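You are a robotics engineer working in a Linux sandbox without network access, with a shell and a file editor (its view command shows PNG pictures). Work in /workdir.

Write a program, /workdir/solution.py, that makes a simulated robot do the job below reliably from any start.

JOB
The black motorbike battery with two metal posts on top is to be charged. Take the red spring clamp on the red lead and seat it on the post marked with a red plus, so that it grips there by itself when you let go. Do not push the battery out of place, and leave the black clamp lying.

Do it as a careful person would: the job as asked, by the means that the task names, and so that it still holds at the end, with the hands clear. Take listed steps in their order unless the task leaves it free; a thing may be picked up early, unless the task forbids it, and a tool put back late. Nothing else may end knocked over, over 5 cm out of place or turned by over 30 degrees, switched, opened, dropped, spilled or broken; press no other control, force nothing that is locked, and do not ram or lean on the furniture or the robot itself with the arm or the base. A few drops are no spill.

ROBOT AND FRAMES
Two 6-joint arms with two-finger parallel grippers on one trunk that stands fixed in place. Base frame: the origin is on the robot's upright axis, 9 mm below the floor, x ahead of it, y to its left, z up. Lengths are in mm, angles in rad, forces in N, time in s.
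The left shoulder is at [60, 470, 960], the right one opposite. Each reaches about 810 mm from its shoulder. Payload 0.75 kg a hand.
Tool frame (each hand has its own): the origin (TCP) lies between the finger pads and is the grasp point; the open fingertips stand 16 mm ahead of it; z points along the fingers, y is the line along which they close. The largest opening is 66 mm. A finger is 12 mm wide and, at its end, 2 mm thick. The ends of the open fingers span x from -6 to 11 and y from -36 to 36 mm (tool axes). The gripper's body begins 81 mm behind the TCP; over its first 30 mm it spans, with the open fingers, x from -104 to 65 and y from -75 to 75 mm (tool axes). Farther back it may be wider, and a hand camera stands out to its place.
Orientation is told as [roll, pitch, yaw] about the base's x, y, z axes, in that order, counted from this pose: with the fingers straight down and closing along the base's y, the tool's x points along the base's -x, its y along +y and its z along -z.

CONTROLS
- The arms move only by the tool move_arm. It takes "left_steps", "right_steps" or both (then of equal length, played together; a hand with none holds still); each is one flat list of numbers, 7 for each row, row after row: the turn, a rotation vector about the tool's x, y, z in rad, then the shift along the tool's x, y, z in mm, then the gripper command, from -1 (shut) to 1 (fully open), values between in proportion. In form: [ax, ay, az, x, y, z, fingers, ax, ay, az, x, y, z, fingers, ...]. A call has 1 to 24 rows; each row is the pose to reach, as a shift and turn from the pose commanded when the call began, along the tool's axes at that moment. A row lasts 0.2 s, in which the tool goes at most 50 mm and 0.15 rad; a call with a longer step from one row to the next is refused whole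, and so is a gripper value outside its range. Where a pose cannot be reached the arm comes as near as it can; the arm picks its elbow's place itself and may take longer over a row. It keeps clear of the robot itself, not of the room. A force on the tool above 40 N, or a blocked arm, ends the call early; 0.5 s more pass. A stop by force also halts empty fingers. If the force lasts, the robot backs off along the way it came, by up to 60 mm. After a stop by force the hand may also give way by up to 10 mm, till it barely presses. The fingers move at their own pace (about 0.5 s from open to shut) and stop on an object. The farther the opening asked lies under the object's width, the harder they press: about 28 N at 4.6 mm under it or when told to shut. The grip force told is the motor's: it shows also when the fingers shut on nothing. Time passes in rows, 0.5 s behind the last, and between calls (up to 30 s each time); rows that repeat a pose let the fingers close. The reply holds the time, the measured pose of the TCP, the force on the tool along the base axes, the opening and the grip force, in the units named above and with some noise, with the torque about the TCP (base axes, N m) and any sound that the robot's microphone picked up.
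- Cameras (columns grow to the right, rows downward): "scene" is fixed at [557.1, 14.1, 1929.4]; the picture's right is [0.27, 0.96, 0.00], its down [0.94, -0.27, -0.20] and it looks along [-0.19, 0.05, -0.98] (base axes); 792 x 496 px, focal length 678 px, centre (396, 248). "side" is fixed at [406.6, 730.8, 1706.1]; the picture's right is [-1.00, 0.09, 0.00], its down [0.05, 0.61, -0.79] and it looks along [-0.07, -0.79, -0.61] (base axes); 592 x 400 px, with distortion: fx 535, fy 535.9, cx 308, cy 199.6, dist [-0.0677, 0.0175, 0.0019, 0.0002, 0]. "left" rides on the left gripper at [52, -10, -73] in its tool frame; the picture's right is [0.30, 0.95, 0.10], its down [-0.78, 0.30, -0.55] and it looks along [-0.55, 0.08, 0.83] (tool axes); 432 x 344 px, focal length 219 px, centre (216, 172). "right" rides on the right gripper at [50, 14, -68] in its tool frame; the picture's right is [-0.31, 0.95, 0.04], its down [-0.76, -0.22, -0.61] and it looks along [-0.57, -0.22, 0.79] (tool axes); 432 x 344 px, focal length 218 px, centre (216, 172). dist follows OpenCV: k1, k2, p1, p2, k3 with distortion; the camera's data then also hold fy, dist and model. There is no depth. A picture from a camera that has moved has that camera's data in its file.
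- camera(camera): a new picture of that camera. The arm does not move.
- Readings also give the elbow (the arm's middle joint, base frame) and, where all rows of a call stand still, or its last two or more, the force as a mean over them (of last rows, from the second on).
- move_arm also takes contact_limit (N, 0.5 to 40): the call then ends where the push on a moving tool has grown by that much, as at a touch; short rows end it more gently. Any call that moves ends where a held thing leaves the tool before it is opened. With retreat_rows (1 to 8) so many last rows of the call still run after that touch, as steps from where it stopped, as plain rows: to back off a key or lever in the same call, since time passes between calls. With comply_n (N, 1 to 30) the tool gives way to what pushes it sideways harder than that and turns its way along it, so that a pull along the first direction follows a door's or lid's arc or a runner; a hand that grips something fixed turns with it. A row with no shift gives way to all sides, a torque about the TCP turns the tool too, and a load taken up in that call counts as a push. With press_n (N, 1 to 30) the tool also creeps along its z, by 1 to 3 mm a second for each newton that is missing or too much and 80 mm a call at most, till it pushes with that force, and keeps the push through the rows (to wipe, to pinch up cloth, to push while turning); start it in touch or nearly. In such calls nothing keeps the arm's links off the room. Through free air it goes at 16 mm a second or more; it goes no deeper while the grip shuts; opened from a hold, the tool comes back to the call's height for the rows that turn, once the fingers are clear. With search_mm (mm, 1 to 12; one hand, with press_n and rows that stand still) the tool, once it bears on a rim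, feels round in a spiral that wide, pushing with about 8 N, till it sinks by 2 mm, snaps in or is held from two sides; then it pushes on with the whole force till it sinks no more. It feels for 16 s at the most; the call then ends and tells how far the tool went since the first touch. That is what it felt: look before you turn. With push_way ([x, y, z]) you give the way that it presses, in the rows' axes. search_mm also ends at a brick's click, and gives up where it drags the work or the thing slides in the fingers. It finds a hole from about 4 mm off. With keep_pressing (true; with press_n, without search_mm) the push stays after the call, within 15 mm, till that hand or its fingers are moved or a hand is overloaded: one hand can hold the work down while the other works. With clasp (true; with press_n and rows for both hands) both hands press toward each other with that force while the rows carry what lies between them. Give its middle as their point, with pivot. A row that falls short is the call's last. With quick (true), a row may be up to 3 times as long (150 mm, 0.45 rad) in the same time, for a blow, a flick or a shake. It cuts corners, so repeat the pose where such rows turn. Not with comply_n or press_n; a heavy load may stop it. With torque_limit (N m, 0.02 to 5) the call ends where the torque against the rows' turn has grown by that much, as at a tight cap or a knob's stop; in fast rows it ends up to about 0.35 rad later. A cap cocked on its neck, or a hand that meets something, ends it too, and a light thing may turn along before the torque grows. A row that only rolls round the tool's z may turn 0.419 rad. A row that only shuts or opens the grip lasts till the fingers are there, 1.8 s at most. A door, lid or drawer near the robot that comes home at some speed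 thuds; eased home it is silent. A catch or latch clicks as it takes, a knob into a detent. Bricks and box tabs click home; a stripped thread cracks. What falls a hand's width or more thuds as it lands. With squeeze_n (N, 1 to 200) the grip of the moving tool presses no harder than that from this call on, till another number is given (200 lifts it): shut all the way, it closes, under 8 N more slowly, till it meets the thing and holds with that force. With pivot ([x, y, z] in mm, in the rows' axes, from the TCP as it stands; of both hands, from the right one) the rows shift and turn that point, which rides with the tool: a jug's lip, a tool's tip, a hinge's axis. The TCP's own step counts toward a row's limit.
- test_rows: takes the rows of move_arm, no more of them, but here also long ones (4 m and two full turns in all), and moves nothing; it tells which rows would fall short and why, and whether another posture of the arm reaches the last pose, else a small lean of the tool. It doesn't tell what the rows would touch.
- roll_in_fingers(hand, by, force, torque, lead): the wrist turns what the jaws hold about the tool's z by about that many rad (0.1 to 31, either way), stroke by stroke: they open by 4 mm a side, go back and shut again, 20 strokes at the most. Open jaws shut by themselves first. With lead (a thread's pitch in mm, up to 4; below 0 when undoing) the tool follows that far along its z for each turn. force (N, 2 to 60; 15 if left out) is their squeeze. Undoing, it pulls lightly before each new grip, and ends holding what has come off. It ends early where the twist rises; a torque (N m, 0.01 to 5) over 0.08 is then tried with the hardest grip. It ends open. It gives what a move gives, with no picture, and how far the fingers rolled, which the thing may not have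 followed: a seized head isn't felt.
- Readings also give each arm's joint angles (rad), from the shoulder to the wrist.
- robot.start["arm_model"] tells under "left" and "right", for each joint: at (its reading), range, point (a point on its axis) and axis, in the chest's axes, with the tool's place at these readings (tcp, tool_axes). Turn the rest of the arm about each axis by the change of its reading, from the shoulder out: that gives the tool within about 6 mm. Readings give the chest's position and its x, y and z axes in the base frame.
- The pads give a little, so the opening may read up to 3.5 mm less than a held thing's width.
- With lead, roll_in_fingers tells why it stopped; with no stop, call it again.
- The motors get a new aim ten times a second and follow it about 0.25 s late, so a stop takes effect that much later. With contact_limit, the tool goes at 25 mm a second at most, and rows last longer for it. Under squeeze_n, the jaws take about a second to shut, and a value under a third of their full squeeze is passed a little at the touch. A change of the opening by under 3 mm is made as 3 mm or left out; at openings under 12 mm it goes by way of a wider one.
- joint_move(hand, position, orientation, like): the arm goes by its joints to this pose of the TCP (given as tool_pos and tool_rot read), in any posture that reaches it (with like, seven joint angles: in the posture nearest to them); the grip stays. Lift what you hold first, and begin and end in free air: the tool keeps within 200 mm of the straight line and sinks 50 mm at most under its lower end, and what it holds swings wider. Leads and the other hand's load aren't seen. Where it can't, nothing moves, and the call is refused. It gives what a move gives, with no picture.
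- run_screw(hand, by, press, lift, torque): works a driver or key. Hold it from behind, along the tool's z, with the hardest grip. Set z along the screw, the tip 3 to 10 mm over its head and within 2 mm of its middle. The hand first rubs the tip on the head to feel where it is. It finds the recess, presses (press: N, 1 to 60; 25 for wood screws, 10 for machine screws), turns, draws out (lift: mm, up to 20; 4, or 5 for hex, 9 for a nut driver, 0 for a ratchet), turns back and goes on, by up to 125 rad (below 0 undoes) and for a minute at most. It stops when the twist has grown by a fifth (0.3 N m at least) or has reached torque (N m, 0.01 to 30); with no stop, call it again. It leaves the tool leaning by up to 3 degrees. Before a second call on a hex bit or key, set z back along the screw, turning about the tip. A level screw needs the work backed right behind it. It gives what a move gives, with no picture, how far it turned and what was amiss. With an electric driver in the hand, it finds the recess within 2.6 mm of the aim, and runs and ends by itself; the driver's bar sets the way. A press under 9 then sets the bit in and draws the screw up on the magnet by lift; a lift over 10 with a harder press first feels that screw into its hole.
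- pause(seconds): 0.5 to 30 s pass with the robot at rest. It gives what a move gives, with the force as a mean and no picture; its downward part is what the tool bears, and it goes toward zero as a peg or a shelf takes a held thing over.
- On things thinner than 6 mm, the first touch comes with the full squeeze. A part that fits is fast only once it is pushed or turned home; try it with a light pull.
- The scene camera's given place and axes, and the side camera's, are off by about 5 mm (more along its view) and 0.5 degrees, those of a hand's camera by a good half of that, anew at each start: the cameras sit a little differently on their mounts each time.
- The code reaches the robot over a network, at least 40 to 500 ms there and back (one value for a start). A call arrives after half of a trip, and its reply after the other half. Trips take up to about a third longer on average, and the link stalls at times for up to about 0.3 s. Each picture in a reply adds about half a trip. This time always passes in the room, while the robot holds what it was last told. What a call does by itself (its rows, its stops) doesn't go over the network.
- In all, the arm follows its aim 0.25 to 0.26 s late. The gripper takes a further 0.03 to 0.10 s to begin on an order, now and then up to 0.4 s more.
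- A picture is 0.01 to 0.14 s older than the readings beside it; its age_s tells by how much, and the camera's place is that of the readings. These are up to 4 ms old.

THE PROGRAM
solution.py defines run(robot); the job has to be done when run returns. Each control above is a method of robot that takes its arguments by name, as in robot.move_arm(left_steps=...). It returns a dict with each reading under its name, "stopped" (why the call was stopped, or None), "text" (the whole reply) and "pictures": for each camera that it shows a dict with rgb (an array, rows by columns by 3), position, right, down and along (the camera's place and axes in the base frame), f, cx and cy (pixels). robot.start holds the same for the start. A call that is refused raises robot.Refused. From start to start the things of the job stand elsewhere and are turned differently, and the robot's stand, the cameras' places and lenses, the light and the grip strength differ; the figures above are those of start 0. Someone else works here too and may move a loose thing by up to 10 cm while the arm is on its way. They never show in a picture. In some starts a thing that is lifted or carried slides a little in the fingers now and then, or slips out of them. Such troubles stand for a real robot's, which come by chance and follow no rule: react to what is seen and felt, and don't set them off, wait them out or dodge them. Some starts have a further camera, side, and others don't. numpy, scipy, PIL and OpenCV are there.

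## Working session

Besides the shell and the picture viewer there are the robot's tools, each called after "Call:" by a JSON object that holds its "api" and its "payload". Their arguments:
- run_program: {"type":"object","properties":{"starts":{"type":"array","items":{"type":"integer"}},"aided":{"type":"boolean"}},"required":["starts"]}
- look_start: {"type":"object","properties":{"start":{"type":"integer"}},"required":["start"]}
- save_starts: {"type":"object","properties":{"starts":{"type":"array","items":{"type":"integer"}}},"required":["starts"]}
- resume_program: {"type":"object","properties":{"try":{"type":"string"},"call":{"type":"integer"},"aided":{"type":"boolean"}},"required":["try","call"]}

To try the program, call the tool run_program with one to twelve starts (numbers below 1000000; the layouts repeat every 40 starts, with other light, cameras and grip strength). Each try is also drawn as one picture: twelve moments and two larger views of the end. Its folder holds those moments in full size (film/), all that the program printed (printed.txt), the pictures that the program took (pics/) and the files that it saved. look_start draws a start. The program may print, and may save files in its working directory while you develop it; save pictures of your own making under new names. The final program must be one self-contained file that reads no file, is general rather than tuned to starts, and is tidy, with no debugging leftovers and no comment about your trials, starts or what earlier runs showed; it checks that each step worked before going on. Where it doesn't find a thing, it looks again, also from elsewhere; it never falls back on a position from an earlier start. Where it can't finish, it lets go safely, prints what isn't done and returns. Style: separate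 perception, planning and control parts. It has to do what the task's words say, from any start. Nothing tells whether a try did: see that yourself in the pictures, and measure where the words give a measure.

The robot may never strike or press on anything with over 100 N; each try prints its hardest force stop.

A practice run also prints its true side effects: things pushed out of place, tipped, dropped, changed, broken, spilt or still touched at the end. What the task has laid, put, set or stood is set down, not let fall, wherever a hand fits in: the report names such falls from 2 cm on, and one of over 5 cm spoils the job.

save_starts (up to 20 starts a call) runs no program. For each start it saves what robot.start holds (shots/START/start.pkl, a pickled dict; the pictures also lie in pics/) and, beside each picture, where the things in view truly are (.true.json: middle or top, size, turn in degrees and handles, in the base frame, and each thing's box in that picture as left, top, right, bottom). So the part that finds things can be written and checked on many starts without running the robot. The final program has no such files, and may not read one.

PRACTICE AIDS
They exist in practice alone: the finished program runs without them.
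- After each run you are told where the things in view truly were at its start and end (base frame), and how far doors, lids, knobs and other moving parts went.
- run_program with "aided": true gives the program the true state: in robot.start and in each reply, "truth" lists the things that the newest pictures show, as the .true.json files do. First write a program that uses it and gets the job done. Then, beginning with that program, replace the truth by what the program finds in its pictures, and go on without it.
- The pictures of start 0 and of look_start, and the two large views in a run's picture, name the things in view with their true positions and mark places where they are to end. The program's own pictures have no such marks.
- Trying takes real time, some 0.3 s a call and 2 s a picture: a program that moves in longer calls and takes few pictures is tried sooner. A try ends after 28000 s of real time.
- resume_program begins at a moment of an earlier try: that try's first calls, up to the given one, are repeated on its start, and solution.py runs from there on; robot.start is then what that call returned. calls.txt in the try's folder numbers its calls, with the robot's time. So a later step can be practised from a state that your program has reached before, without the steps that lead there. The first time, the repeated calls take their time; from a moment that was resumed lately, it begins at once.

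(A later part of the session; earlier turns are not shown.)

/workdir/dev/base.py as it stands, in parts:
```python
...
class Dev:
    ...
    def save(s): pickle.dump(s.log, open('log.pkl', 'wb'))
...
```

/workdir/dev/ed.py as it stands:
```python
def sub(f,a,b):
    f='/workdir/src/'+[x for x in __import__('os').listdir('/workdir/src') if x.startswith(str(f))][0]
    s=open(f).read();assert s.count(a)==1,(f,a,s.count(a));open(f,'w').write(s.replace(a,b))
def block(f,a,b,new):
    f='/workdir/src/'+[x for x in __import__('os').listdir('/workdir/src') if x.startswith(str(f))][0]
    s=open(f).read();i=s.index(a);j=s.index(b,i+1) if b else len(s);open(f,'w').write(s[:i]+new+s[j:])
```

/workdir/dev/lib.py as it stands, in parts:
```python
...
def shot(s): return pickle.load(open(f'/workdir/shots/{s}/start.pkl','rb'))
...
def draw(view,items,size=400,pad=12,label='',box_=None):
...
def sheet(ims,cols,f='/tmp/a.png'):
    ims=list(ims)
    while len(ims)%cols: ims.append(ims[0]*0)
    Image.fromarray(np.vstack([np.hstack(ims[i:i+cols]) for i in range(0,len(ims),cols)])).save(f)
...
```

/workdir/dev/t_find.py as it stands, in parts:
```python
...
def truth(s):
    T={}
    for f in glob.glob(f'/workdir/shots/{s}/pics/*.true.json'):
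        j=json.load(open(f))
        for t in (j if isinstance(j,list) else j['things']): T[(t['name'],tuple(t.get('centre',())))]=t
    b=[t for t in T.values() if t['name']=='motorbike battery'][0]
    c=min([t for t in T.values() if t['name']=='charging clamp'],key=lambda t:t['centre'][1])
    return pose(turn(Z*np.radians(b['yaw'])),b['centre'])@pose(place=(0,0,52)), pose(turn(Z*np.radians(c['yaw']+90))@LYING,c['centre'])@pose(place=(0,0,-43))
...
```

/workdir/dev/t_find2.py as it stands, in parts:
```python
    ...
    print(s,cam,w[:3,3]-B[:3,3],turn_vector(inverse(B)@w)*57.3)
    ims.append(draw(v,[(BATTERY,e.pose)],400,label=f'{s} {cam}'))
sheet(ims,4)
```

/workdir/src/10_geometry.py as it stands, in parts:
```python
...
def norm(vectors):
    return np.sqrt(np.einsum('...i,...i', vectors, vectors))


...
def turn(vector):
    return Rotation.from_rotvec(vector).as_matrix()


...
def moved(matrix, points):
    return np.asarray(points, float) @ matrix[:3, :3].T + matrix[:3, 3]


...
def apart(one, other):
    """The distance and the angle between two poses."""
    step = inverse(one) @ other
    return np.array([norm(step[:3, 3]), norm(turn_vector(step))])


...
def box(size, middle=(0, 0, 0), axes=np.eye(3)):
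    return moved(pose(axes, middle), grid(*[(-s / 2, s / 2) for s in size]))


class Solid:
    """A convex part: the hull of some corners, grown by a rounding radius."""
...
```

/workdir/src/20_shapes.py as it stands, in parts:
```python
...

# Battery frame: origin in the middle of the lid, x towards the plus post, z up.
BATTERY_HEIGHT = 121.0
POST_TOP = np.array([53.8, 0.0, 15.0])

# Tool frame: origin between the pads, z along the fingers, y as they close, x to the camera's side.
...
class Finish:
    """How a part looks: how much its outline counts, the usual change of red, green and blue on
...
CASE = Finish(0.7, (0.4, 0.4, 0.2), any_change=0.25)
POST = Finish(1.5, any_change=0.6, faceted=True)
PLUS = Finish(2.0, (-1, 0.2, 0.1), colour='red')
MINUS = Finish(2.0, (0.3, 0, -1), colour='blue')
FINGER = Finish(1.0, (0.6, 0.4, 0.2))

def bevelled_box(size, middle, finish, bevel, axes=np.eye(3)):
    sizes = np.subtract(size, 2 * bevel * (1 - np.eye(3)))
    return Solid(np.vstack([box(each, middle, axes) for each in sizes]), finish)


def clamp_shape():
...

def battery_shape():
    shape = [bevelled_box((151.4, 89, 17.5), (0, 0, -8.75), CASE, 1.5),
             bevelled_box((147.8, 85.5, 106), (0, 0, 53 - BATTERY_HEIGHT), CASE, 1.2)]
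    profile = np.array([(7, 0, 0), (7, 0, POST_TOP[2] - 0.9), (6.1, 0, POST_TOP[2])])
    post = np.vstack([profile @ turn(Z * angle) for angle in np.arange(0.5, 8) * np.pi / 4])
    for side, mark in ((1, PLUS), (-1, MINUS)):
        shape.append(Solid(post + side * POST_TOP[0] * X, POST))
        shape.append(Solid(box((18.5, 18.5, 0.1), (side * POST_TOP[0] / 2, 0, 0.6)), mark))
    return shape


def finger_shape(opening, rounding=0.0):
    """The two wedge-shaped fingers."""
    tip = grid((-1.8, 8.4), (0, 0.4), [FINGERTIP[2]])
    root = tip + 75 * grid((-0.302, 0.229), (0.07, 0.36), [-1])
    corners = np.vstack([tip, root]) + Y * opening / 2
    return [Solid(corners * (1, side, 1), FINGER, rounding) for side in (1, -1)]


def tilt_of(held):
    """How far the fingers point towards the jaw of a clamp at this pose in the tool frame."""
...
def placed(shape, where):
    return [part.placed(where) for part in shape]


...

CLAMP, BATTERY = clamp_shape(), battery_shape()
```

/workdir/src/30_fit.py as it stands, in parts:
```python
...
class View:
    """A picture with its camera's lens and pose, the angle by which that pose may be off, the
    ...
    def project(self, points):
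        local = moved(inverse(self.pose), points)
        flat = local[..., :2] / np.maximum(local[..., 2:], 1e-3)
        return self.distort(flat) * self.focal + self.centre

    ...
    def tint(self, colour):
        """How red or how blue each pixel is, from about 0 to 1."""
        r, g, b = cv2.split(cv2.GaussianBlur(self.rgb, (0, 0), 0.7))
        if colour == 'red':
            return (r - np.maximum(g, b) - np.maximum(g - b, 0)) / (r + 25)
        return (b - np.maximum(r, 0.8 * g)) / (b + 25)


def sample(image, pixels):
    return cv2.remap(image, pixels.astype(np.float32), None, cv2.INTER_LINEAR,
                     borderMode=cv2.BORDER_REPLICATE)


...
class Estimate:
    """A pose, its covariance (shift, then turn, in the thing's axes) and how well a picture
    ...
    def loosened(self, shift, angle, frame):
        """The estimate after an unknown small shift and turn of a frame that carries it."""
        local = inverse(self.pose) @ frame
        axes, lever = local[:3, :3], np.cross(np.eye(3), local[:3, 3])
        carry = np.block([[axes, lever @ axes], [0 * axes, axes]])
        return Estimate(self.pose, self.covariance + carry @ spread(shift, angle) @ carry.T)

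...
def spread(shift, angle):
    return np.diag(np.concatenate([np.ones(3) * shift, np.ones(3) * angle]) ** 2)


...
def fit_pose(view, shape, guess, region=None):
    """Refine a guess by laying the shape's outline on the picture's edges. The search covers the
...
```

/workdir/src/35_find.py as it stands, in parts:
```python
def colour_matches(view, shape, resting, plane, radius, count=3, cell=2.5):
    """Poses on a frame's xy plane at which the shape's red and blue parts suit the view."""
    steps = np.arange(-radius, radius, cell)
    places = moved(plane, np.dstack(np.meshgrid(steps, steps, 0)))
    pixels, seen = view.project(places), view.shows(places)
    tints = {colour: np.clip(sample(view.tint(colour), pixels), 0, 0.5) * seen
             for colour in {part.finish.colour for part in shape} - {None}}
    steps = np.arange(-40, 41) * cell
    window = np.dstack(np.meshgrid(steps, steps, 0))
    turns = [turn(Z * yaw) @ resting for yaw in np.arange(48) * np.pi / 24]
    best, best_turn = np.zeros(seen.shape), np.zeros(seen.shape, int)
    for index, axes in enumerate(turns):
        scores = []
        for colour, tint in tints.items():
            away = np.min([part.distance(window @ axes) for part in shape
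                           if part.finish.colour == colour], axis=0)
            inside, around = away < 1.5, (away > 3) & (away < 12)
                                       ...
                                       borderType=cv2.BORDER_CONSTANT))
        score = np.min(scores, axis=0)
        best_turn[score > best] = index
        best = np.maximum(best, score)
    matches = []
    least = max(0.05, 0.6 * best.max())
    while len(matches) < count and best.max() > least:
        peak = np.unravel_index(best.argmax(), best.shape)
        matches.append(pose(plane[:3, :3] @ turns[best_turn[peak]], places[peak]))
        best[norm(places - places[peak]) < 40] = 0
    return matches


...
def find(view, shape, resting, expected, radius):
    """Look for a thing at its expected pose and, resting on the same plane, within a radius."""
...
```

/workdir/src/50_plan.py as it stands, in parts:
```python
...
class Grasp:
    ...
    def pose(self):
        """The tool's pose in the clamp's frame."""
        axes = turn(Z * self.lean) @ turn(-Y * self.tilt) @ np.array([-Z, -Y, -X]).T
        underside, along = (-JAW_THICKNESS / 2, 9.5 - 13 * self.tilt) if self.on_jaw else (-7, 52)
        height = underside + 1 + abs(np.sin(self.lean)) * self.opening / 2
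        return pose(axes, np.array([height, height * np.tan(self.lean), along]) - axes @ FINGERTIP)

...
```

View /workdir/runs/044_start30/film.png

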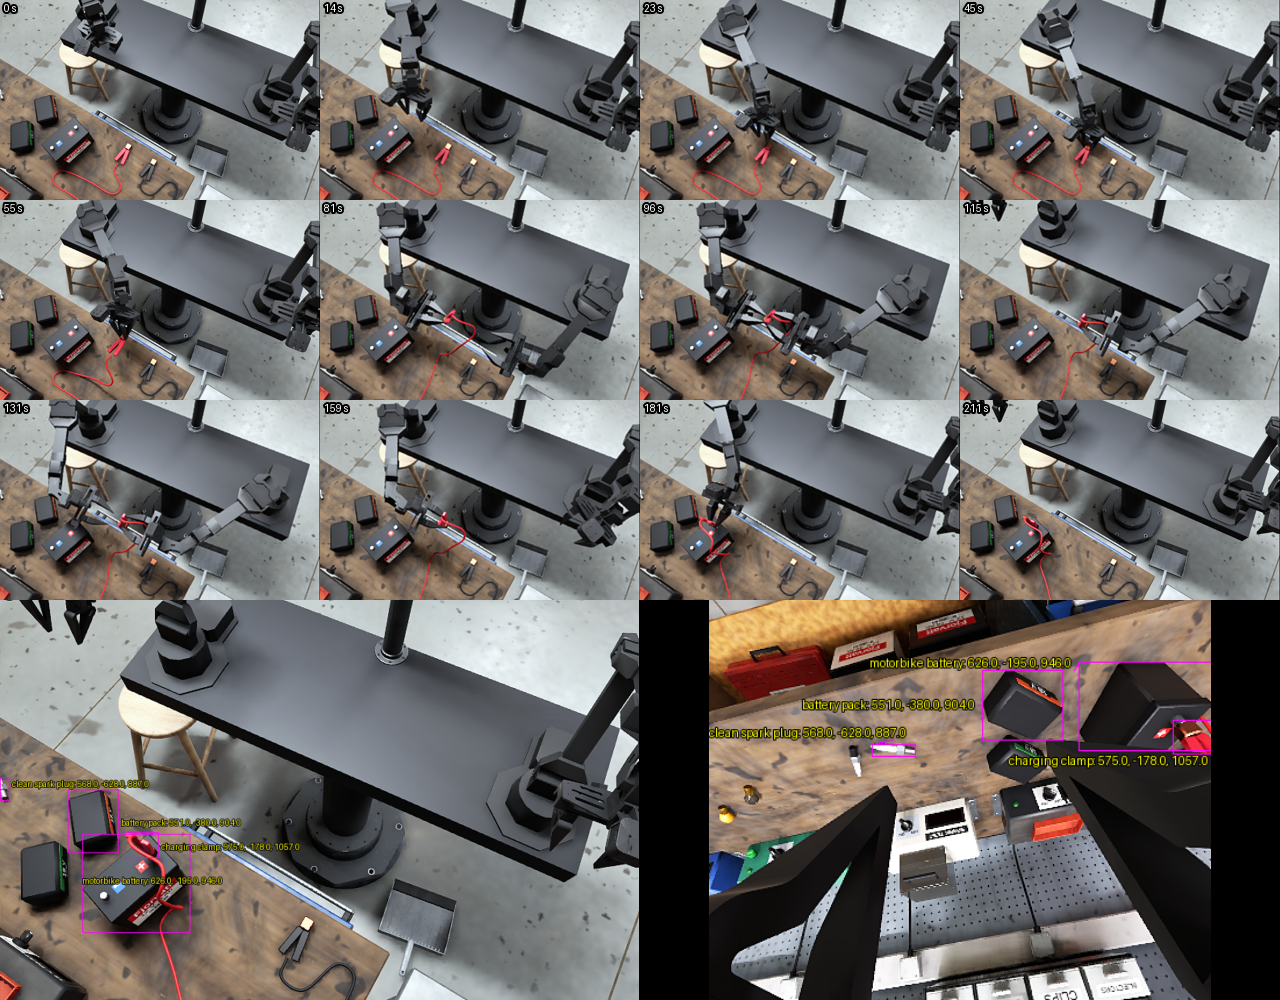

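Call:
{"api": "save_starts", "payload": {"starts": [71,111,151,191,231,271]}}

```text
shots/71: start.pkl, pics/000_scene.true.json, pics/000_right.true.json, pics/000_left.true.json, pics/000_side.true.json
shots/111: start.pkl, pics/000_scene.true.json, pics/000_right.true.json, pics/000_left.true.json, pics/000_side.true.json
shots/151: start.pkl, pics/000_scene.true.json, pics/000_right.true.json, pics/000_left.true.json, pics/000_side.true.json
shots/191: start.pkl, pics/000_scene.true.json, pics/000_right.true.json, pics/000_left.true.json, pics/000_side.true.json
shots/231: start.pkl, pics/000_scene.true.json, pics/000_right.true.json, pics/000_left.true.json, pics/000_side.true.json
shots/271: start.pkl, pics/000_scene.true.json, pics/000_right.true.json, pics/000_left.true.json, pics/000_side.true.json
```

```bash
cd /workdir && export OMP_NUM_THREADS=1 OPENBLAS_NUM_THREADS=1; grep -n "Setback" runs/044_start110/printed.txt; grep -E "set_opening" runs/044_*/printed.txt | cut -c1-190; for s in 31 71 111 151 191 231 271; do python - <<E
import json
t=json.load(open('shots/$s/pics/000_scene.true.json'))
t=t if isinstance(t,list) else t.get('things',t)
print($s,[(x['name'],x['centre'],x['yaw'],x.get('tilt')) for x in t if x['name'] in('motorbike battery','charging clamp')])
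E
done
```

```text
106:Setback: the other hand did not get hold of the clamp.
runs/044_start110/printed.txt:8 r pick_up>take_hold>set_opening 18.1 [502.8, -46.0, 1055.4] e,w 0.65 1.189 F [-9.95, -12.23, -3.52] gap 42.0  
runs/044_start110/printed.txt:20 r pick_up>take_hold>set_opening 39.1 [538.2, -2.5, 901.3] e,w 0.61 0.942 F [-8.66, -8.29, 9.27] gap 21.4  
runs/044_start110/printed.txt:32 l hand_over>take_hold>set_opening 66.8 [483.5, 169.0, 1115.4] e,w 1.49 1.511 F [-2.07, 0.72, 4.28] gap 60.1  
runs/044_start110/printed.txt:39 l hand_over>take_hold>set_opening 80.3 [481.9, 25.2, 1161.7] e,w 1.06 1.234 F [-2.6, 1.39, 4.33] gap 38.4  
runs/044_start110/printed.txt:40 r hand_over>let_go>set_opening 82.3 [485.8, -10.8, 1129.4] e,w 1.09 1.196 F [-2.72, -1.06, 0.19] gap 65.9  
runs/044_start110/printed.txt:50 r hand_over>take_hold>set_opening 107.7 [486.7, -163.5, 1098.8] e,w 1.25 1.258 F [-12.3, -4.13, -1.52] gap 42.0  
runs/044_start110/printed.txt:59 r hand_over>take_hold>set_opening 124.5 [490.9, 1.2, 1109.4] e,w 0.7 1.14 F [-2.64, -1.31, 3.38] gap 23.3  
runs/044_start110/printed.txt:60 r recover>let_go>set_opening 126.5 [490.9, 1.2, 1109.4] e,w 0.7 1.14 F [-0.4, 0.01, -0.01] gap 42.4  
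runs/044_start110/printed.txt:62 r run>recover>set_opening 131.1 [502.5, -62.7, 1130.5] e,w 0.77 1.269 F [-0.49, 0.04, -0.51] gap 65.9  
runs/044_start110/printed.txt:72 r hand_over>take_hold>set_opening 151.5 [491.4, -161.1, 1090.3] e,w 1.26 1.26 F [-12.44, -4.89, -1.48] gap 42.0  
runs/044_start110/printed.txt:83 r hand_over>take_hold>set_opening 171.3 [490.5, -4.5, 1104.4] e,w 0.7 1.154 F [6.91, 4.06, 7.14] gap 21.0  
runs/044_start110/printed.txt:84 l hand_over>let_go>set_opening 172.9 [490.1, 7.3, 1143.8] e,w 0.88 1.03 F [-9.26, 4.66, -5.86] gap 65.9  
runs/044_start110/printed.txt:105 r release>let_go>set_opening 220.9 [573.1, -180.5, 1027.0] e,w 1.43 0.649 F [-0.83, 0.24, -0.38] gap 65.9  
runs/044_start30/printed.txt:8 r pick_up>take_hold>set_opening 19.8 [513.1, -53.8, 1048.7] e,w 0.65 1.176 F [-17.66, -20.05, -8.93] gap 42.1  
runs/044_start30/printed.txt:22 r pick_up>take_hold>set_opening 50.5 [536.5, -0.4, 899.6] e,w 0.59 0.951 F [-11.32, -13.06, 3.01] gap 23.2  
runs/044_start30/printed.txt:34 l hand_over>take_hold>set_opening 81.2 [491.3, 167.3, 1092.9] e,w 1.48 1.559 F [5.46, -0.21, 3.23] gap 59.9  
runs/044_start30/printed.txt:41 l hand_over>take_hold>set_opening 96.2 [490.2, 25.5, 1148.5] e,w 1.07 1.262 F [-0.86, 0.73, 3.93] gap 38.9  
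runs/044_start30/printed.txt:42 r hand_over>let_go>set_opening 99.0 [494.9, -14.1, 1117.6] e,w 1.05 1.225 F [-2.98, -1.62, -0.19] gap 65.9  
runs/044_start30/printed.txt:52 r hand_over>take_hold>set_opening 126.5 [502.5, -161.5, 1070.0] e,w 1.24 1.283 F [-16.46, -5.69, -1.95] gap 42.1  
runs/044_start30/printed.txt:63 r hand_over>take_hold>set_opening 148.9 [500.6, -3.8, 1086.4] e,w 0.69 1.145 F [7.09, 3.94, 7.36] gap 20.8  
runs/044_start30/printed.txt:64 l hand_over>let_go>set_opening 150.6 [501.9, 8.2, 1129.5] e,w 0.91 1.044 F [5.18, -2.36, -3.29] gap 65.9  
runs/044_start30/printed.txt:83 r release>let_go>set_opening 198.5 [574.7, -182.6, 1028.4] e,w 1.49 0.695 F [-1.27, -1.39, 3.3] gap 65.9  
runs/044_start70/printed.txt:8 r pick_up>take_hold>set_opening 18.5 [498.5, -34.1, 1041.7] e,w 0.64 1.176 F [-11.87, -14.22, -4.21] gap 42.1  
runs/044_start70/printed.txt:20 r pick_up>take_hold>set_opening 40.5 [536.7, -1.6, 899.6] e,w 0.61 0.937 F [6.1, 8.74, 9.27] gap 23.2  
runs/044_start70/printed.txt:32 l hand_over>take_hold>set_opening 69.5 [476.5, 112.6, 1093.2] e,w 1.46 1.367 F [3.29, -0.45, 4.61] gap 59.9  
runs/044_start70/printed.txt:39 l hand_over>take_hold>set_opening 83.2 [477.1, -35.9, 1126.3] e,w 0.93 1.103 F [6.51, -3.86, 5.25] gap 38.3  
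runs/044_start70/printed.txt:40 r hand_over>let_go>set_opening 85.1 [479.6, -70.2, 1095.7] e,w 1.32 1.346 F [14.16, 8.11, -4.95] gap 65.9  
runs/044_start70/printed.txt:50 r hand_over>take_hold>set_opening 111.6 [481.3, -164.0, 1080.3] e,w 1.32 1.265 F [-12.84, -4.62, -1.08] gap 42.1  
runs/044_start70/printed.txt:59 r hand_over>take_hold>set_opening 129.2 [478.7, -6.6, 1091.1] e,w 0.82 1.148 F [-4.56, -2.7, 2.62] gap 21.1  
runs/044_start70/printed.txt:60 l hand_over>let_go>set_opening 130.8 [478.6, 4.3, 1134.5] e,w 1.03 0.991 F [15.74, -9.65, 1.47] gap 65.9  
runs/044_start70/printed.txt:81 r release>let_go>set_opening 180.6 [573.5, -180.4, 1025.1] e,w 1.43 0.688 F [-1.23, 0.24, -0.47] gap 65.9  
31 [('charging clamp', [389.0, 149.0, 888.0], -80.0, 94), ('motorbike battery', [403.0, 43.0, 924.0], 91.0, 90), ('charging clamp', [383.0, 257.0, 888.0], -87.0, 94)]
71 [('charging clamp', [389.0, 149.0, 888.0], -80.0, 94), ('motorbike battery', [403.0, 43.0, 924.0], 91.0, 90), ('charging clamp', [383.0, 257.0, 888.0], -87.0, 94)]
111 [('charging clamp', [389.0, 149.0, 888.0], -80.0, 94), ('motorbike battery', [403.0, 43.0, 924.0], 91.0, 90), ('charging clamp', [383.0, 257.0, 888.0], -87.0, 94)]
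151 [('charging clamp', [389.0, 149.0, 888.0], -80.0, 94), ('motorbike battery', [403.0, 43.0, 924.0], 91.0, 90), ('charging clamp', [383.0, 257.0, 888.0], -87.0, 94)]
191 [('charging clamp', [389.0, 149.0, 888.0], -80.0, 94), ('motorbike battery', [403.0, 43.0, 924.0], 91.0, 90), ('charging clamp', [383.0, 257.0, 888.0], -87.0, 94)]
231 [('charging clamp', [389.0, 149.0, 888.0], -80.0, 94), ('motorbike battery', [403.0, 43.0, 924.0], 91.0, 90), ('charging clamp', [383.0, 257.0, 888.0], -87.0, 94)]
271 [('charging clamp', [389.0, 149.0, 888.0], -80.0, 94), ('motorbike battery', [403.0, 43.0, 924.0], 91.0, 90), ('charging clamp', [383.0, 257.0, 888.0], -87.0, 94)]
```

```bash
cd /workdir && python - <<E
from PIL import Image
a=Image.open('shots/71/pics/000_scene.png');b=Image.open('shots/71/pics/000_side.png');c=Image.open('shots/111/pics/000_scene.png');d=Image.open('shots/71/pics/000_right.png')
o=Image.new('RGB',(792+592,992));o.paste(a,(0,0));o.paste(b,(792,0));o.paste(c,(0,496));o.paste(d,(792,496));o.save('/tmp/a.png')
E
cat dev/t_find.py; cat dev/fits.py | head -30; cat shots/71/pics/000_scene.true.json | head -c 1500
```

```text
exec(open('lib.py').read())
def truth(s):
    T={}
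    for f in glob.glob(f'/workdir/shots/{s}/pics/*.true.json'):
        j=json.load(open(f))
        for t in (j if isinstance(j,list) else j['things']): T[(t['name'],tuple(t.get('centre',())))]=t
    b=[t for t in T.values() if t['name']=='motorbike battery'][0]
    c=min([t for t in T.values() if t['name']=='charging clamp'],key=lambda t:t['centre'][1])
    return pose(turn(Z*np.radians(b['yaw'])),b['centre'])@pose(place=(0,0,52)), pose(turn(Z*np.radians(c['yaw']+90))@LYING,c['centre'])@pose(place=(0,0,-43))
if __name__=='__main__':
  def show(v,sh,e,T):
    D=e.pose[:3,3]-T[:3,3];a=turn_vector(inverse(T)@e.pose)*57.3
    good=norm(D)<60 and norm(a)<20
    return (f'{D.round()} {norm(a):.0f}deg' if good else 'false')+f' L{likeness(v,sh,e.pose):.2f} S'+'/'.join(f'{x:.1f}' for x in e.support.values())
  for s in range(20):
    d=shot(s);B,C=truth(s)
    for cam in ('scene','side'):
        if cam not in d['pictures']: continue
        v=View(d['pictures'][cam])
        print(s,cam,'B',*[show(v,BATTERY,e,B) for e in candidates(v,BATTERY,np.eye(3),np.array([450,0,1000]),850,30,(.02,.02,.06))],
         '| C',*[show(v,CLAMP,e,C) for e in candidates(v,CLAMP,LYING,B[:3,3]-Z*111,600,12,.06)])
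exec(open('/workdir/dev/lib.py').read())
SH={'clamp':CLAMP,'battery':BATTERY,'fingers':finger_shape(66)}
def log2(n): return pickle.load(open(glob.glob(f'/workdir/runs/{n}/log2.pkl')[0],'rb'))
def case(f):
    v=View(f['pic']);v.pose=f['cam']
    v.blockers=[Solid(c,None,r) for c,r in f['blockers']];v.slant=f.get('slant',.06)
    return v,SH[f['name']],Estimate(*f['guess']),v.blockers
if __name__=='__main__':
    L,F=log2(sys.argv[1]);sel=eval(sys.argv[2]) if len(sys.argv)>2 else range(len(F))
    by={}
    for k in sel:
        if k<len(F) and F[k]['name']!='fingers': by.setdefault(id(F[k]['pic']),[]).append(k)
    ims=[]
    for ks in by.values():
        v=case(F[ks[0]])[0]
        ims.append(draw(v,[(SH[F[k]['name']],F[k]['pose'],case(F[k])[3]) for k in ks],int(sys.argv[3]) if len(sys.argv)>3 else 360,label=f"{F[ks[0]]['n']} fit{ks}"))
    sheet(ims[:30],5)
{"time_s": 0.0, "things": [{"name": "charging clamp", "centre": [389.0, 149.0, 888.0], "size": [48.0, 18.0, 86.0], "yaw": -80.0, "tilt": 94, "foot_top_z": [876.0, 900.0], "box": [426, 274, 467, 340]}, {"name": "motorbike battery", "centre": [403.0, 43.0, 924.0], "size": [150.0, 87.0, 136.0], "yaw": 91.0, "tilt": 90, "foot_top_z": [881.0, 968.0], "box": [299, 215, 447, 355]}, {"name": "charging clamp", "centre": [383.0, 257.0, 888.0], "size": [48.0, 18.0, 86.0], "yaw": -87.0, "tilt": 94, "foot_top_z": [876.0, 900.0]}, {"name": "battery pack", "centre": [441.0, -241.0, 907.0], "size": [115.0, 76.0, 52.0], "yaw": -83.0, "tilt": 0, "foot_top_z": [881.0, 933.0], "box": [120, 175, 225, 255]}, {"name": "black charging lead", "centre": [500.0, 337.0, 884.0], "corners": [[355.0, 358.0, 884.0], [426.0, 260.0, 884.0], [668.0, 314.0, 897.0], [622.0, 396.0, 884.0]], "top_z": 897.0, "box": [485, 337, 605, 496]}, {"name": "red charging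 lead", "centre": [572.0, 105.0, 884.0], "corners": [[432.0, 157.0, 884.0], [615.0, -31.0, 884.0], [675.0, 194.0, 897.0], [503.0, 216.0, 884.0]], "top_z": 897.0, "box": [257, 337, 462, 496]}, {"name": "battery pack", "centre": [566.0, -243.0, 907.0], "size": [115.0, 76.0, 52.0], "yaw": -78.0, "tilt": 0, "foot_top_z": [881.0, 933.0], "box": [76, 261, 182, 337]}, {"name": "charger mode dial", "centre": [667.0, 116.0, 966.0], "handles": [[659.0, 115.0, 966.0]], "moves": "turns", "axis": [1.0, 0.06, 0.0], "pivot": [681.0, 117.0, 966.0], "now": 0.0, "shut_open": [0
```

View /tmp/a.png

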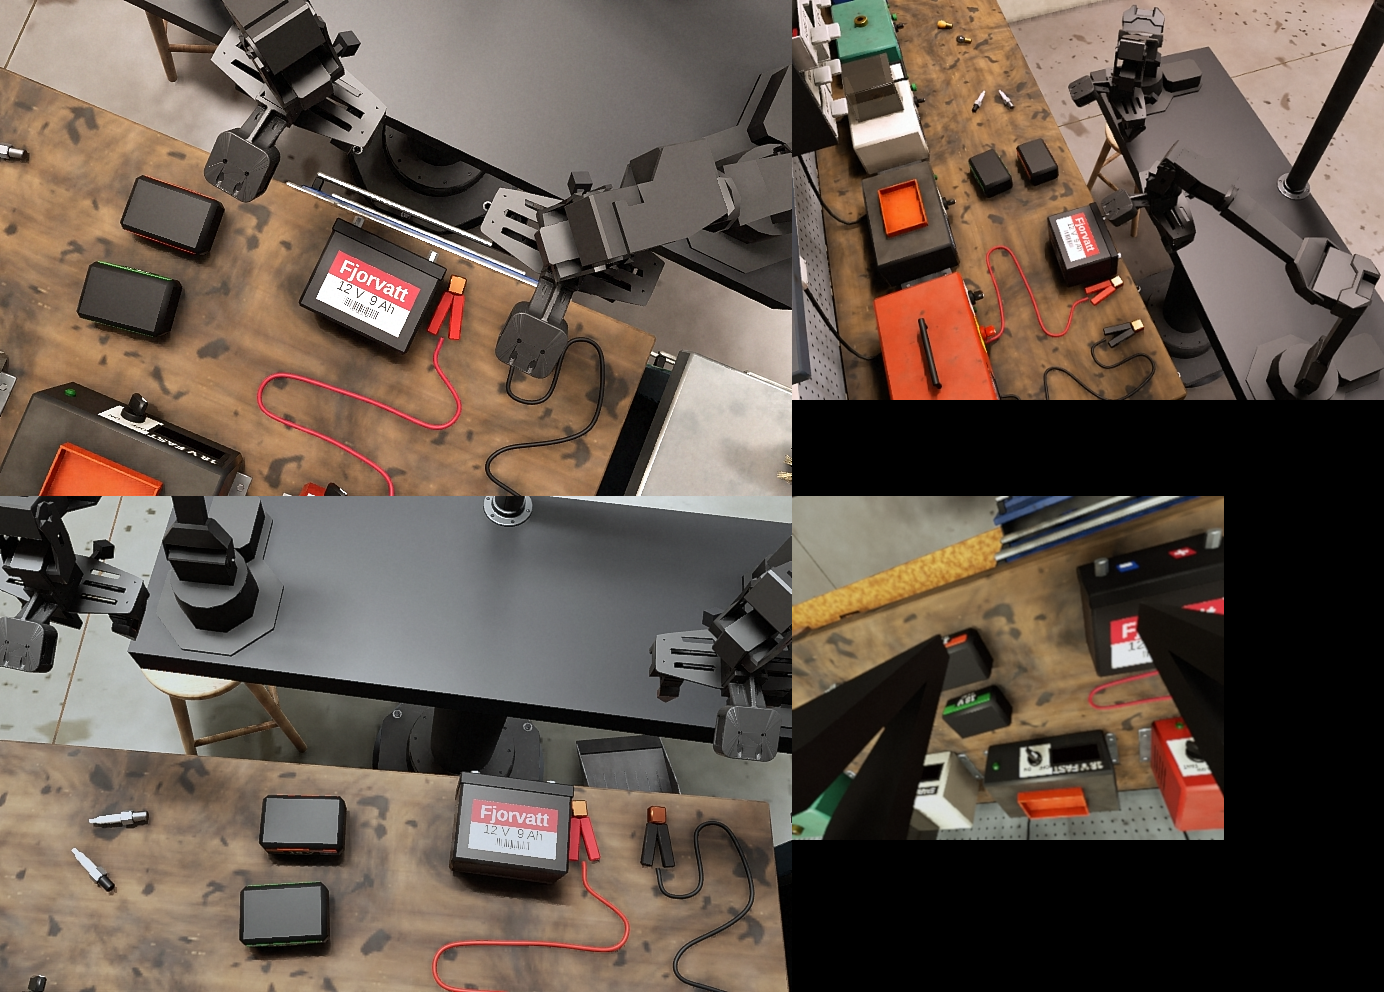

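```bash
cd /workdir/dev && export OMP_NUM_THREADS=1 OPENBLAS_NUM_THREADS=1; cat > t_label.py <<'E'
__name__='x';exec(open('t_find.py').read())
ims=[]
for s in (31,71,111,151,191,231,271):
    B,C=truth(s);B=B@pose(place=(0,0,-52))@pose(turn(-X*np.pi/2))@pose(place=(0,0,52))
    v=View(shot(s)['pictures']['scene'])
    e=fit_pose(v,BATTERY,Estimate(B,spread(1,.01)).loosened(4,.01,v.pose))
    xs=np.arange(-90,90,.5);zs=np.arange(20,-140,-.5)
    P=np.dstack([np.meshgrid(xs,zs)[0],np.full((len(zs),len(xs)),-42.8),np.meshgrid(xs,zs)[1]])
    im=sample(v.rgb,v.project(moved(e.pose,P)))
    def edges(p,c):
        d=norm(p[2:]-p[:-2]);k=[i for i in range(1,len(d)-1) if d[i]>=d[max(0,i-6):i+7].max() and d[i]>25];return c[np.array(k)+1]
    print(s,round(e.quality,2),(e.pose-B)[:3,3].round(1),'x',edges(im[abs(zs+97)<2].mean(0),xs),'z',edges(im[:,abs(abs(xs)-53)<1.5].mean(1),zs))
    ims+= [cv2.resize(im.astype('u1'),(300,300)),draw(v,[(BATTERY,e.pose)],300)]
sheet(ims[:8],4)
E
python t_label.py; grep -v "^ *$" ../runs/042_start31/printed.txt | head -20
```

```text
31 0.93 [-3.3 -8.6 -1.5] x [-74.  -70.5 -57.  -19.   -4.5   2.   10.   20.5  56.   70.5  74.5] z [   9.5    0.   -17.5  -37.5  -68.  -103.5 -116.5]
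71 0.67 [-3.   1.9 -5.6] x [-70.5 -55.5 -15.   -9.   -1.   16.   24.   59.   73.5] z [  14.5   -0.5  -18.   -38.   -69.5 -105.5 -118.5]
111 0.73 [21.5 10.7 -1. ] x [-78.5 -71.   70.5] z [  15.5   -1.5  -21.5  -52.5  -88.  -101. ]
151 0.8 [-6.  -1.6  0.6] x [-85.5 -71.  -56.  -12.5  -2.5   3.    8.   21.   57.   71.   87. ] z [  13.5    0.   -17.5  -37.   -68.  -103.5 -117. ]
191 0.71 [-5.7 -1.3 -1.9] x [-70.5 -56.5 -22.5 -17.5 -10.5  -2.5   1.    5.    8.5  12.5  21.5  56.   70. ] z [  19.    14.5    6.5   -5.5  -22.5  -42.   -72.5 -108.  -121. ]
231 0.91 [-5.2 -1.4 -2.3] x [-78.5 -74.5 -70.5 -57.  -11.5  -4.5   2.   57.   70.5] z [   4.5    0.5  -15.   -37.   -67.5 -103.  -116. ]
271 0.97 [-1.4  4.5 -0.7] x [-80.5 -77.  -72.5 -58.5 -18.   -9.5  -4.    3.    7.   56.   70.5] z [   5.5    1.   -14.5  -36.5  -68.5 -104.  -117.5]
Setback: the battery is not to be seen.
Setback: the battery is not to be seen.
Setback: the battery is not to be seen.
Setback: the left arm: stopped in row 6 (left hand): the force on the tool passed its limit at 45 N (the readings are from after the stop); the commanded pose is now the measured one.
Setback: the battery is not to be seen.
Setback: the left arm: stopped in row 8 (left hand): the force on the tool passed its limit at 45 N (the readings are from after the stop); the commanded pose is now the measured one.
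Setback: the battery is not where it was.
Setback: the battery is not where it was.
Setback: the battery is not where it was.
Setback: the battery is not where it was.
Setback: the clamp has shifted too far between the fingers.
Setback: the battery is not to be seen.
Not done: the red clamp is not seated on the plus post.
```

View /tmp/a.png

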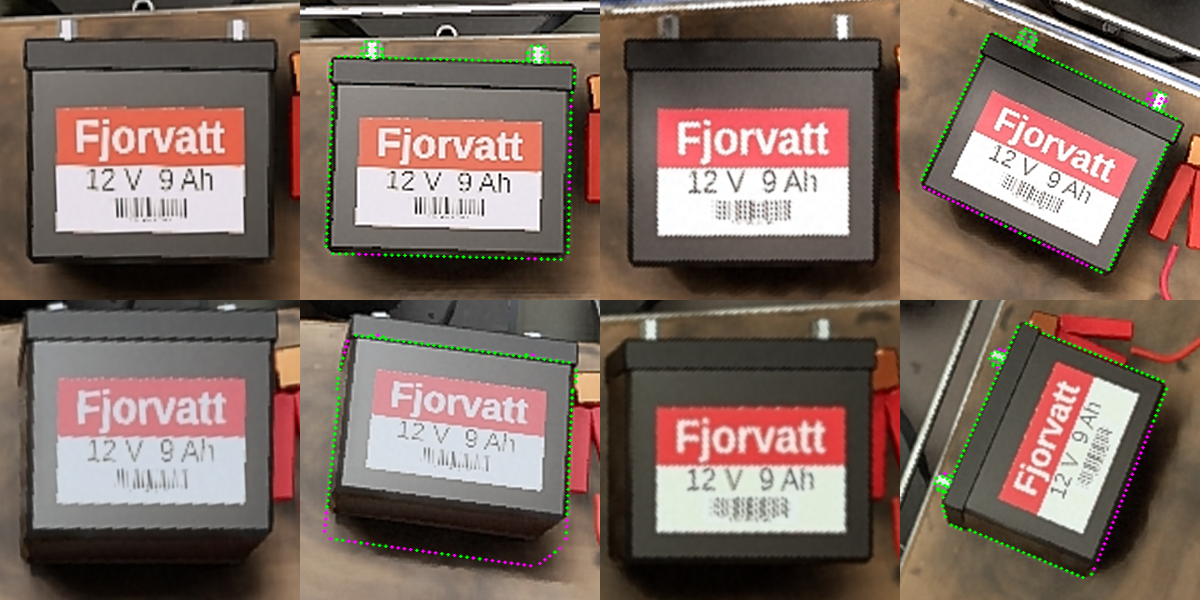

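```bash
cd /workdir && export OMP_NUM_THREADS=1 OPENBLAS_NUM_THREADS=1; python - <<'E'
exec(open('dev/ed.py').read())
sub(20,"""# Battery frame: origin in the middle of the lid, x towards the plus post, z up.
BATTERY_HEIGHT = 121.0
POST_TOP = np.array([53.8, 0.0, 15.0])
""","""# Battery frame: origin in the middle of the lid, x towards the plus post, z along the posts.
BATTERY_HEIGHT = 121.0
POST_TOP = np.array([53.8, 0.0, 15.0])
UPRIGHT, ON_BACK, ON_FRONT = np.eye(3), turn(-X * np.pi / 2), turn(X * np.pi / 2)
""")
sub(20,"FINGER = Finish(","""BRAND = Finish(1.5, any_change=0.6, colour='red')
RATING = Finish(1.5, (-0.2, -0.5, -0.3), colour='white')
FINGER = Finish(""")
block(20,"def battery_shape","def finger_shape",'''def battery_shape():
    """The lid, the case and the two posts."""
    profile = np.array([(7, 0, 0), (7, 0, POST_TOP[2] - 0.9), (6.1, 0, POST_TOP[2])])
    post = np.vstack([profile @ turn(Z * angle) for angle in np.arange(0.5, 8) * np.pi / 4])
    return [bevelled_box((151.4, 89, 17.5), (0, 0, -8.75), CASE, 1.5),
            bevelled_box((147.8, 85.5, 106), (0, 0, 53 - BATTERY_HEIGHT), CASE, 1.2),
            *[Solid(post + side * POST_TOP[0] * X, POST) for side in (1, -1)]]


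def marks_shape():
    return [Solid(box((18.5, 18.5, 0.1), (side * POST_TOP[0] / 2, 0, 0.6)), mark)
            for side, mark in ((1, PLUS), (-1, MINUS))]


def label_shape():
    return [Solid(box((113.5, 0.1, 31), (0, -43, -52.5)), BRAND),
            Solid(box((113.5, 0.1, 35.5), (0, -43, -86)), RATING)]


''')
sub(20,"CLAMP, BATTERY = clamp_shape(), battery_shape()\n","CLAMP, BATTERY = clamp_shape(), battery_shape() + marks_shape()\nLABEL_SIDE = battery_shape() + label_shape()\n")
sub(30,'''How red or how blue each pixel is, from about 0 to 1."""
        r, g, b = cv2.split(cv2.GaussianBlur(self.rgb, (0, 0), 0.7))
''','''How white, red or blue each pixel is, from about 0 to 1."""
        r, g, b = cv2.split(cv2.GaussianBlur(self.rgb, (0, 0), 0.7))
        if colour == 'white':
            return (np.minimum(g, b) / 330) ** 2
''')
sub(35,'''red and blue parts suit the view."""
    steps = np.arange(-radius, radius, cell)
    places = moved(plane, np.dstack(np.meshgrid(steps, steps, 0)))
''','''coloured parts suit the view."""
    coloured = [part for part in shape if part.finish.colour]
    level = coloured[0].corners.mean(axis=0) @ resting[2]
    steps = np.arange(-radius, radius, cell)
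    places = moved(plane, np.dstack(np.meshgrid(steps, steps, level)))
''')
sub(35,'''{part.finish.colour for part in shape} - {None}}
    steps = np.arange(-40, 41) * cell
    window = np.dstack(np.meshgrid(steps, steps, 0))''','''{part.finish.colour for part in coloured}}
    steps = np.arange(-52, 53) * cell
    window = np.dstack(np.meshgrid(steps, steps, level))''')
sub(35,"for part in shape\n                           if","for part in coloured\n                           if")
sub(35,"turns[best_turn[peak]], places[peak]))","turns[best_turn[peak]],\n                            places[peak] - level * plane[:3, 2]))")
E
cd dev; cat > t_lie.py <<'E'
__name__='x';exec(open('t_find.py').read())
def report(tag,v,B):
    o=tag
    for nm,sh,rest in (('up',BATTERY,UPRIGHT),('label',LABEL_SIDE,ON_BACK),('back',BATTERY,ON_BACK),('front',BATTERY,ON_FRONT)):
        e=find(v,sh,rest,pose(rest,(450,0,1000 if nm=='up' else 924)),850)
        if e: d=apart(B,e.pose);o+=f'  {nm} Q{e.quality:.2f} {d[0]:.0f}mm {d[1]:.2f}'
    if o!=tag: print(o,flush=True)
def lying(B): return B@pose(place=(0,0,-52))@pose(ON_BACK)@pose(place=(0,0,52))
if sys.argv[1]=='run':
    B=lying(truth(31)[0])
    for f in sorted(glob.glob('../runs/042_start31/pics/*.png'))[:50]:
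        j=json.load(open(f[:-3]+'json'));j['rgb']=np.array(Image.open(f).convert('RGB'));v=View(j)
        if 'left' in f or 'right' in f: v.slant=.06
        report(f[-14:],v,B)
else:
  for s in eval(sys.argv[1]):
    B,C=truth(s)
    if s%40==31: B=lying(B)
    for cam,p in shot(s)['pictures'].items():
        v=View(p)
        if cam in('left','right'): v.slant=.06
        report(f'{s} {cam}',v,B)
E
(time python t_lie.py "(31,71,111,151,191,231,271)") > /tmp/o1 2>&1 & python t_lie.py run > /tmp/o2 2>&1; wait; cat /tmp/o1 /tmp/o2
```

```text
31 scene  label Q0.97 11mm 0.02
31 left  back Q0.84 21mm 0.06  front Q0.66 19mm 3.14
31 side  label Q1.00 4mm 0.01
71 scene  label Q0.97 6mm 0.01
71 right  back Q0.82 23mm 0.07  front Q0.70 22mm 3.13
71 left  back Q0.68 20mm 0.05
71 side  label Q0.95 5mm 0.02  front Q0.70 79mm 3.09
111 scene  label Q0.96 12mm 0.01
111 left  back Q0.79 20mm 0.05
111 side  label Q0.94 6mm 0.02  front Q0.62 79mm 3.10
151 scene  label Q0.95 6mm 0.02
151 side  label Q0.97 5mm 0.01
191 scene  label Q0.96 10mm 0.01
191 right  back Q0.83 17mm 0.07  front Q0.73 18mm 3.14
191 left  back Q0.82 31mm 0.06
191 side  label Q0.93 6mm 0.01
231 scene  label Q0.97 10mm 0.01
231 left  back Q0.69 21mm 0.06
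231 side  label Q0.97 7mm 0.03  back Q0.86 12mm 0.04
271 scene  label Q0.95 6mm 0.03
271 left  back Q0.82 22mm 0.05
271 side  label Q0.92 8mm 0.01

real	3m36.834s
user	3m32.216s
sys	0m2.675s
s/000_left.png  back Q0.84 21mm 0.06  front Q0.66 19mm 3.14
/000_scene.png  label Q0.97 11mm 0.02
s/000_side.png  label Q1.00 4mm 0.01
/002_scene.png  label Q0.97 11mm 0.02
/010_scene.png  label Q0.97 11mm 0.02
s/011_side.png  label Q0.99 4mm 0.01
s/012_left.png  label Q0.74 25mm 0.06  back Q0.82 24mm 0.07
/018_scene.png  label Q0.96 11mm 0.02
s/019_side.png  label Q0.99 4mm 0.01
/026_scene.png  label Q0.97 11mm 0.02
/034_scene.png  label Q0.97 11mm 0.02
s/035_side.png  label Q0.99 4mm 0.01
s/036_left.png  label Q0.76 25mm 0.06  back Q0.82 24mm 0.07
/037_right.png  back Q0.73 34mm 0.06
/042_scene.png  label Q0.96 11mm 0.02
s/043_side.png  label Q0.99 4mm 0.01
/050_scene.png  label Q0.98 11mm 0.02
/057_scene.png  label Q0.97 11mm 0.02
s/058_side.png  label Q0.99 4mm 0.01
s/059_left.png  label Q0.70 24mm 0.05  back Q0.82 24mm 0.07  front Q0.65 104mm 3.10
/060_right.png  back Q0.81 34mm 0.07
/064_scene.png  label Q0.96 11mm 0.02
s/065_side.png  label Q0.99 4mm 0.01
/071_scene.png  label Q0.97 11mm 0.02
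/078_scene.png  label Q0.97 11mm 0.02
s/079_side.png  label Q0.99 4mm 0.01
s/080_left.png  label Q0.77 25mm 0.06  back Q0.79 27mm 0.13
/081_right.png  back Q0.81 34mm 0.07
/085_scene.png  label Q0.97 11mm 0.02
s/087_left.png  front Q0.68 110mm 3.09
```

```bash
cd /workdir/dev && export OMP_NUM_THREADS=1 OPENBLAS_NUM_THREADS=1; python t_lie.py "range(0,18)" > /tmp/o1 2>&1 & python t_lie.py "[s for s in range(18,37) if s!=31]" > /tmp/o2 2>&1; wait; cat /tmp/o1 /tmp/o2 | grep -E "label|back|front"; cat /tmp/o1 /tmp/o2 | grep scene | awk '{printf "%s %s %s | ", $1,$4,$5}'
```

```text
0 left  front Q0.62 223mm 1.87
1 left  label Q0.62 1303mm 1.91
7 side  up Q0.97 22mm 0.03  back Q0.61 71mm 1.57  front Q0.65 118mm 1.59
9 side  up Q0.67 14mm 0.04  back Q0.63 349mm 1.79
10 right  up Q0.78 10mm 0.04  back Q0.68 117mm 2.12
14 scene  up Q0.84 8mm 0.03  front Q0.69 14mm 1.58
15 right  back Q0.65 82mm 1.59
15 side  up Q0.95 7mm 0.02  back Q0.68 8mm 1.57
19 left  front Q0.67 849mm 2.09
19 side  up Q0.98 13mm 0.01  back Q0.62 234mm 1.57
22 left  back Q0.71 220mm 1.71
24 right  front Q0.65 206mm 3.09
24 left  back Q0.68 205mm 3.06
25 side  up Q0.80 3mm 0.02  back Q0.67 69mm 1.57  front Q0.67 78mm 1.58
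28 side  up Q0.70 8mm 0.02  label Q0.83 125mm 1.55
29 scene  up Q0.77 11mm 0.04  back Q0.68 104mm 1.57
32 right  back Q0.65 137mm 2.36
32 left  front Q0.68 287mm 1.62
33 side  up Q0.82 10mm 0.02  front Q0.67 139mm 1.57
35 right  up Q0.82 15mm 0.07  front Q0.65 213mm 1.61
36 side  up Q0.71 7mm 0.02  label Q0.67 90mm 1.55  front Q0.66 12mm 1.57
0 Q0.98 13mm | 1 Q0.91 7mm | 2 Q0.91 12mm | 3 Q0.97 6mm | 4 Q0.98 11mm | 5 Q0.91 18mm | 6 Q0.96 4mm | 7 Q0.94 9mm | 8 Q0.95 7mm | 9 Q0.88 11mm | 10 Q0.95 13mm | 11 Q0.92 5mm | 12 Q0.90 9mm | 13 Q0.97 4mm | 14 Q0.84 8mm | 15 Q0.95 5mm | 16 Q0.99 7mm | 17 Q0.99 14mm | 18 Q0.86 8mm | 19 Q0.90 11mm | 20 Q0.95 8mm | 21 Q0.98 2mm | 22 Q0.90 7mm | 23 Q0.97 12mm | 24 Q0.95 11mm | 25 Q0.84 16mm | 26 Q0.98 23mm | 27 Q0.97 14mm | 28 Q0.97 15mm | 29 Q0.77 11mm | 30 Q0.85 17mm | 32 Q0.97 8mm | 33 Q0.91 12mm | 34 Q0.96 8mm | 35 Q0.96 14mm | 36 Q0.68 15mm | 
```

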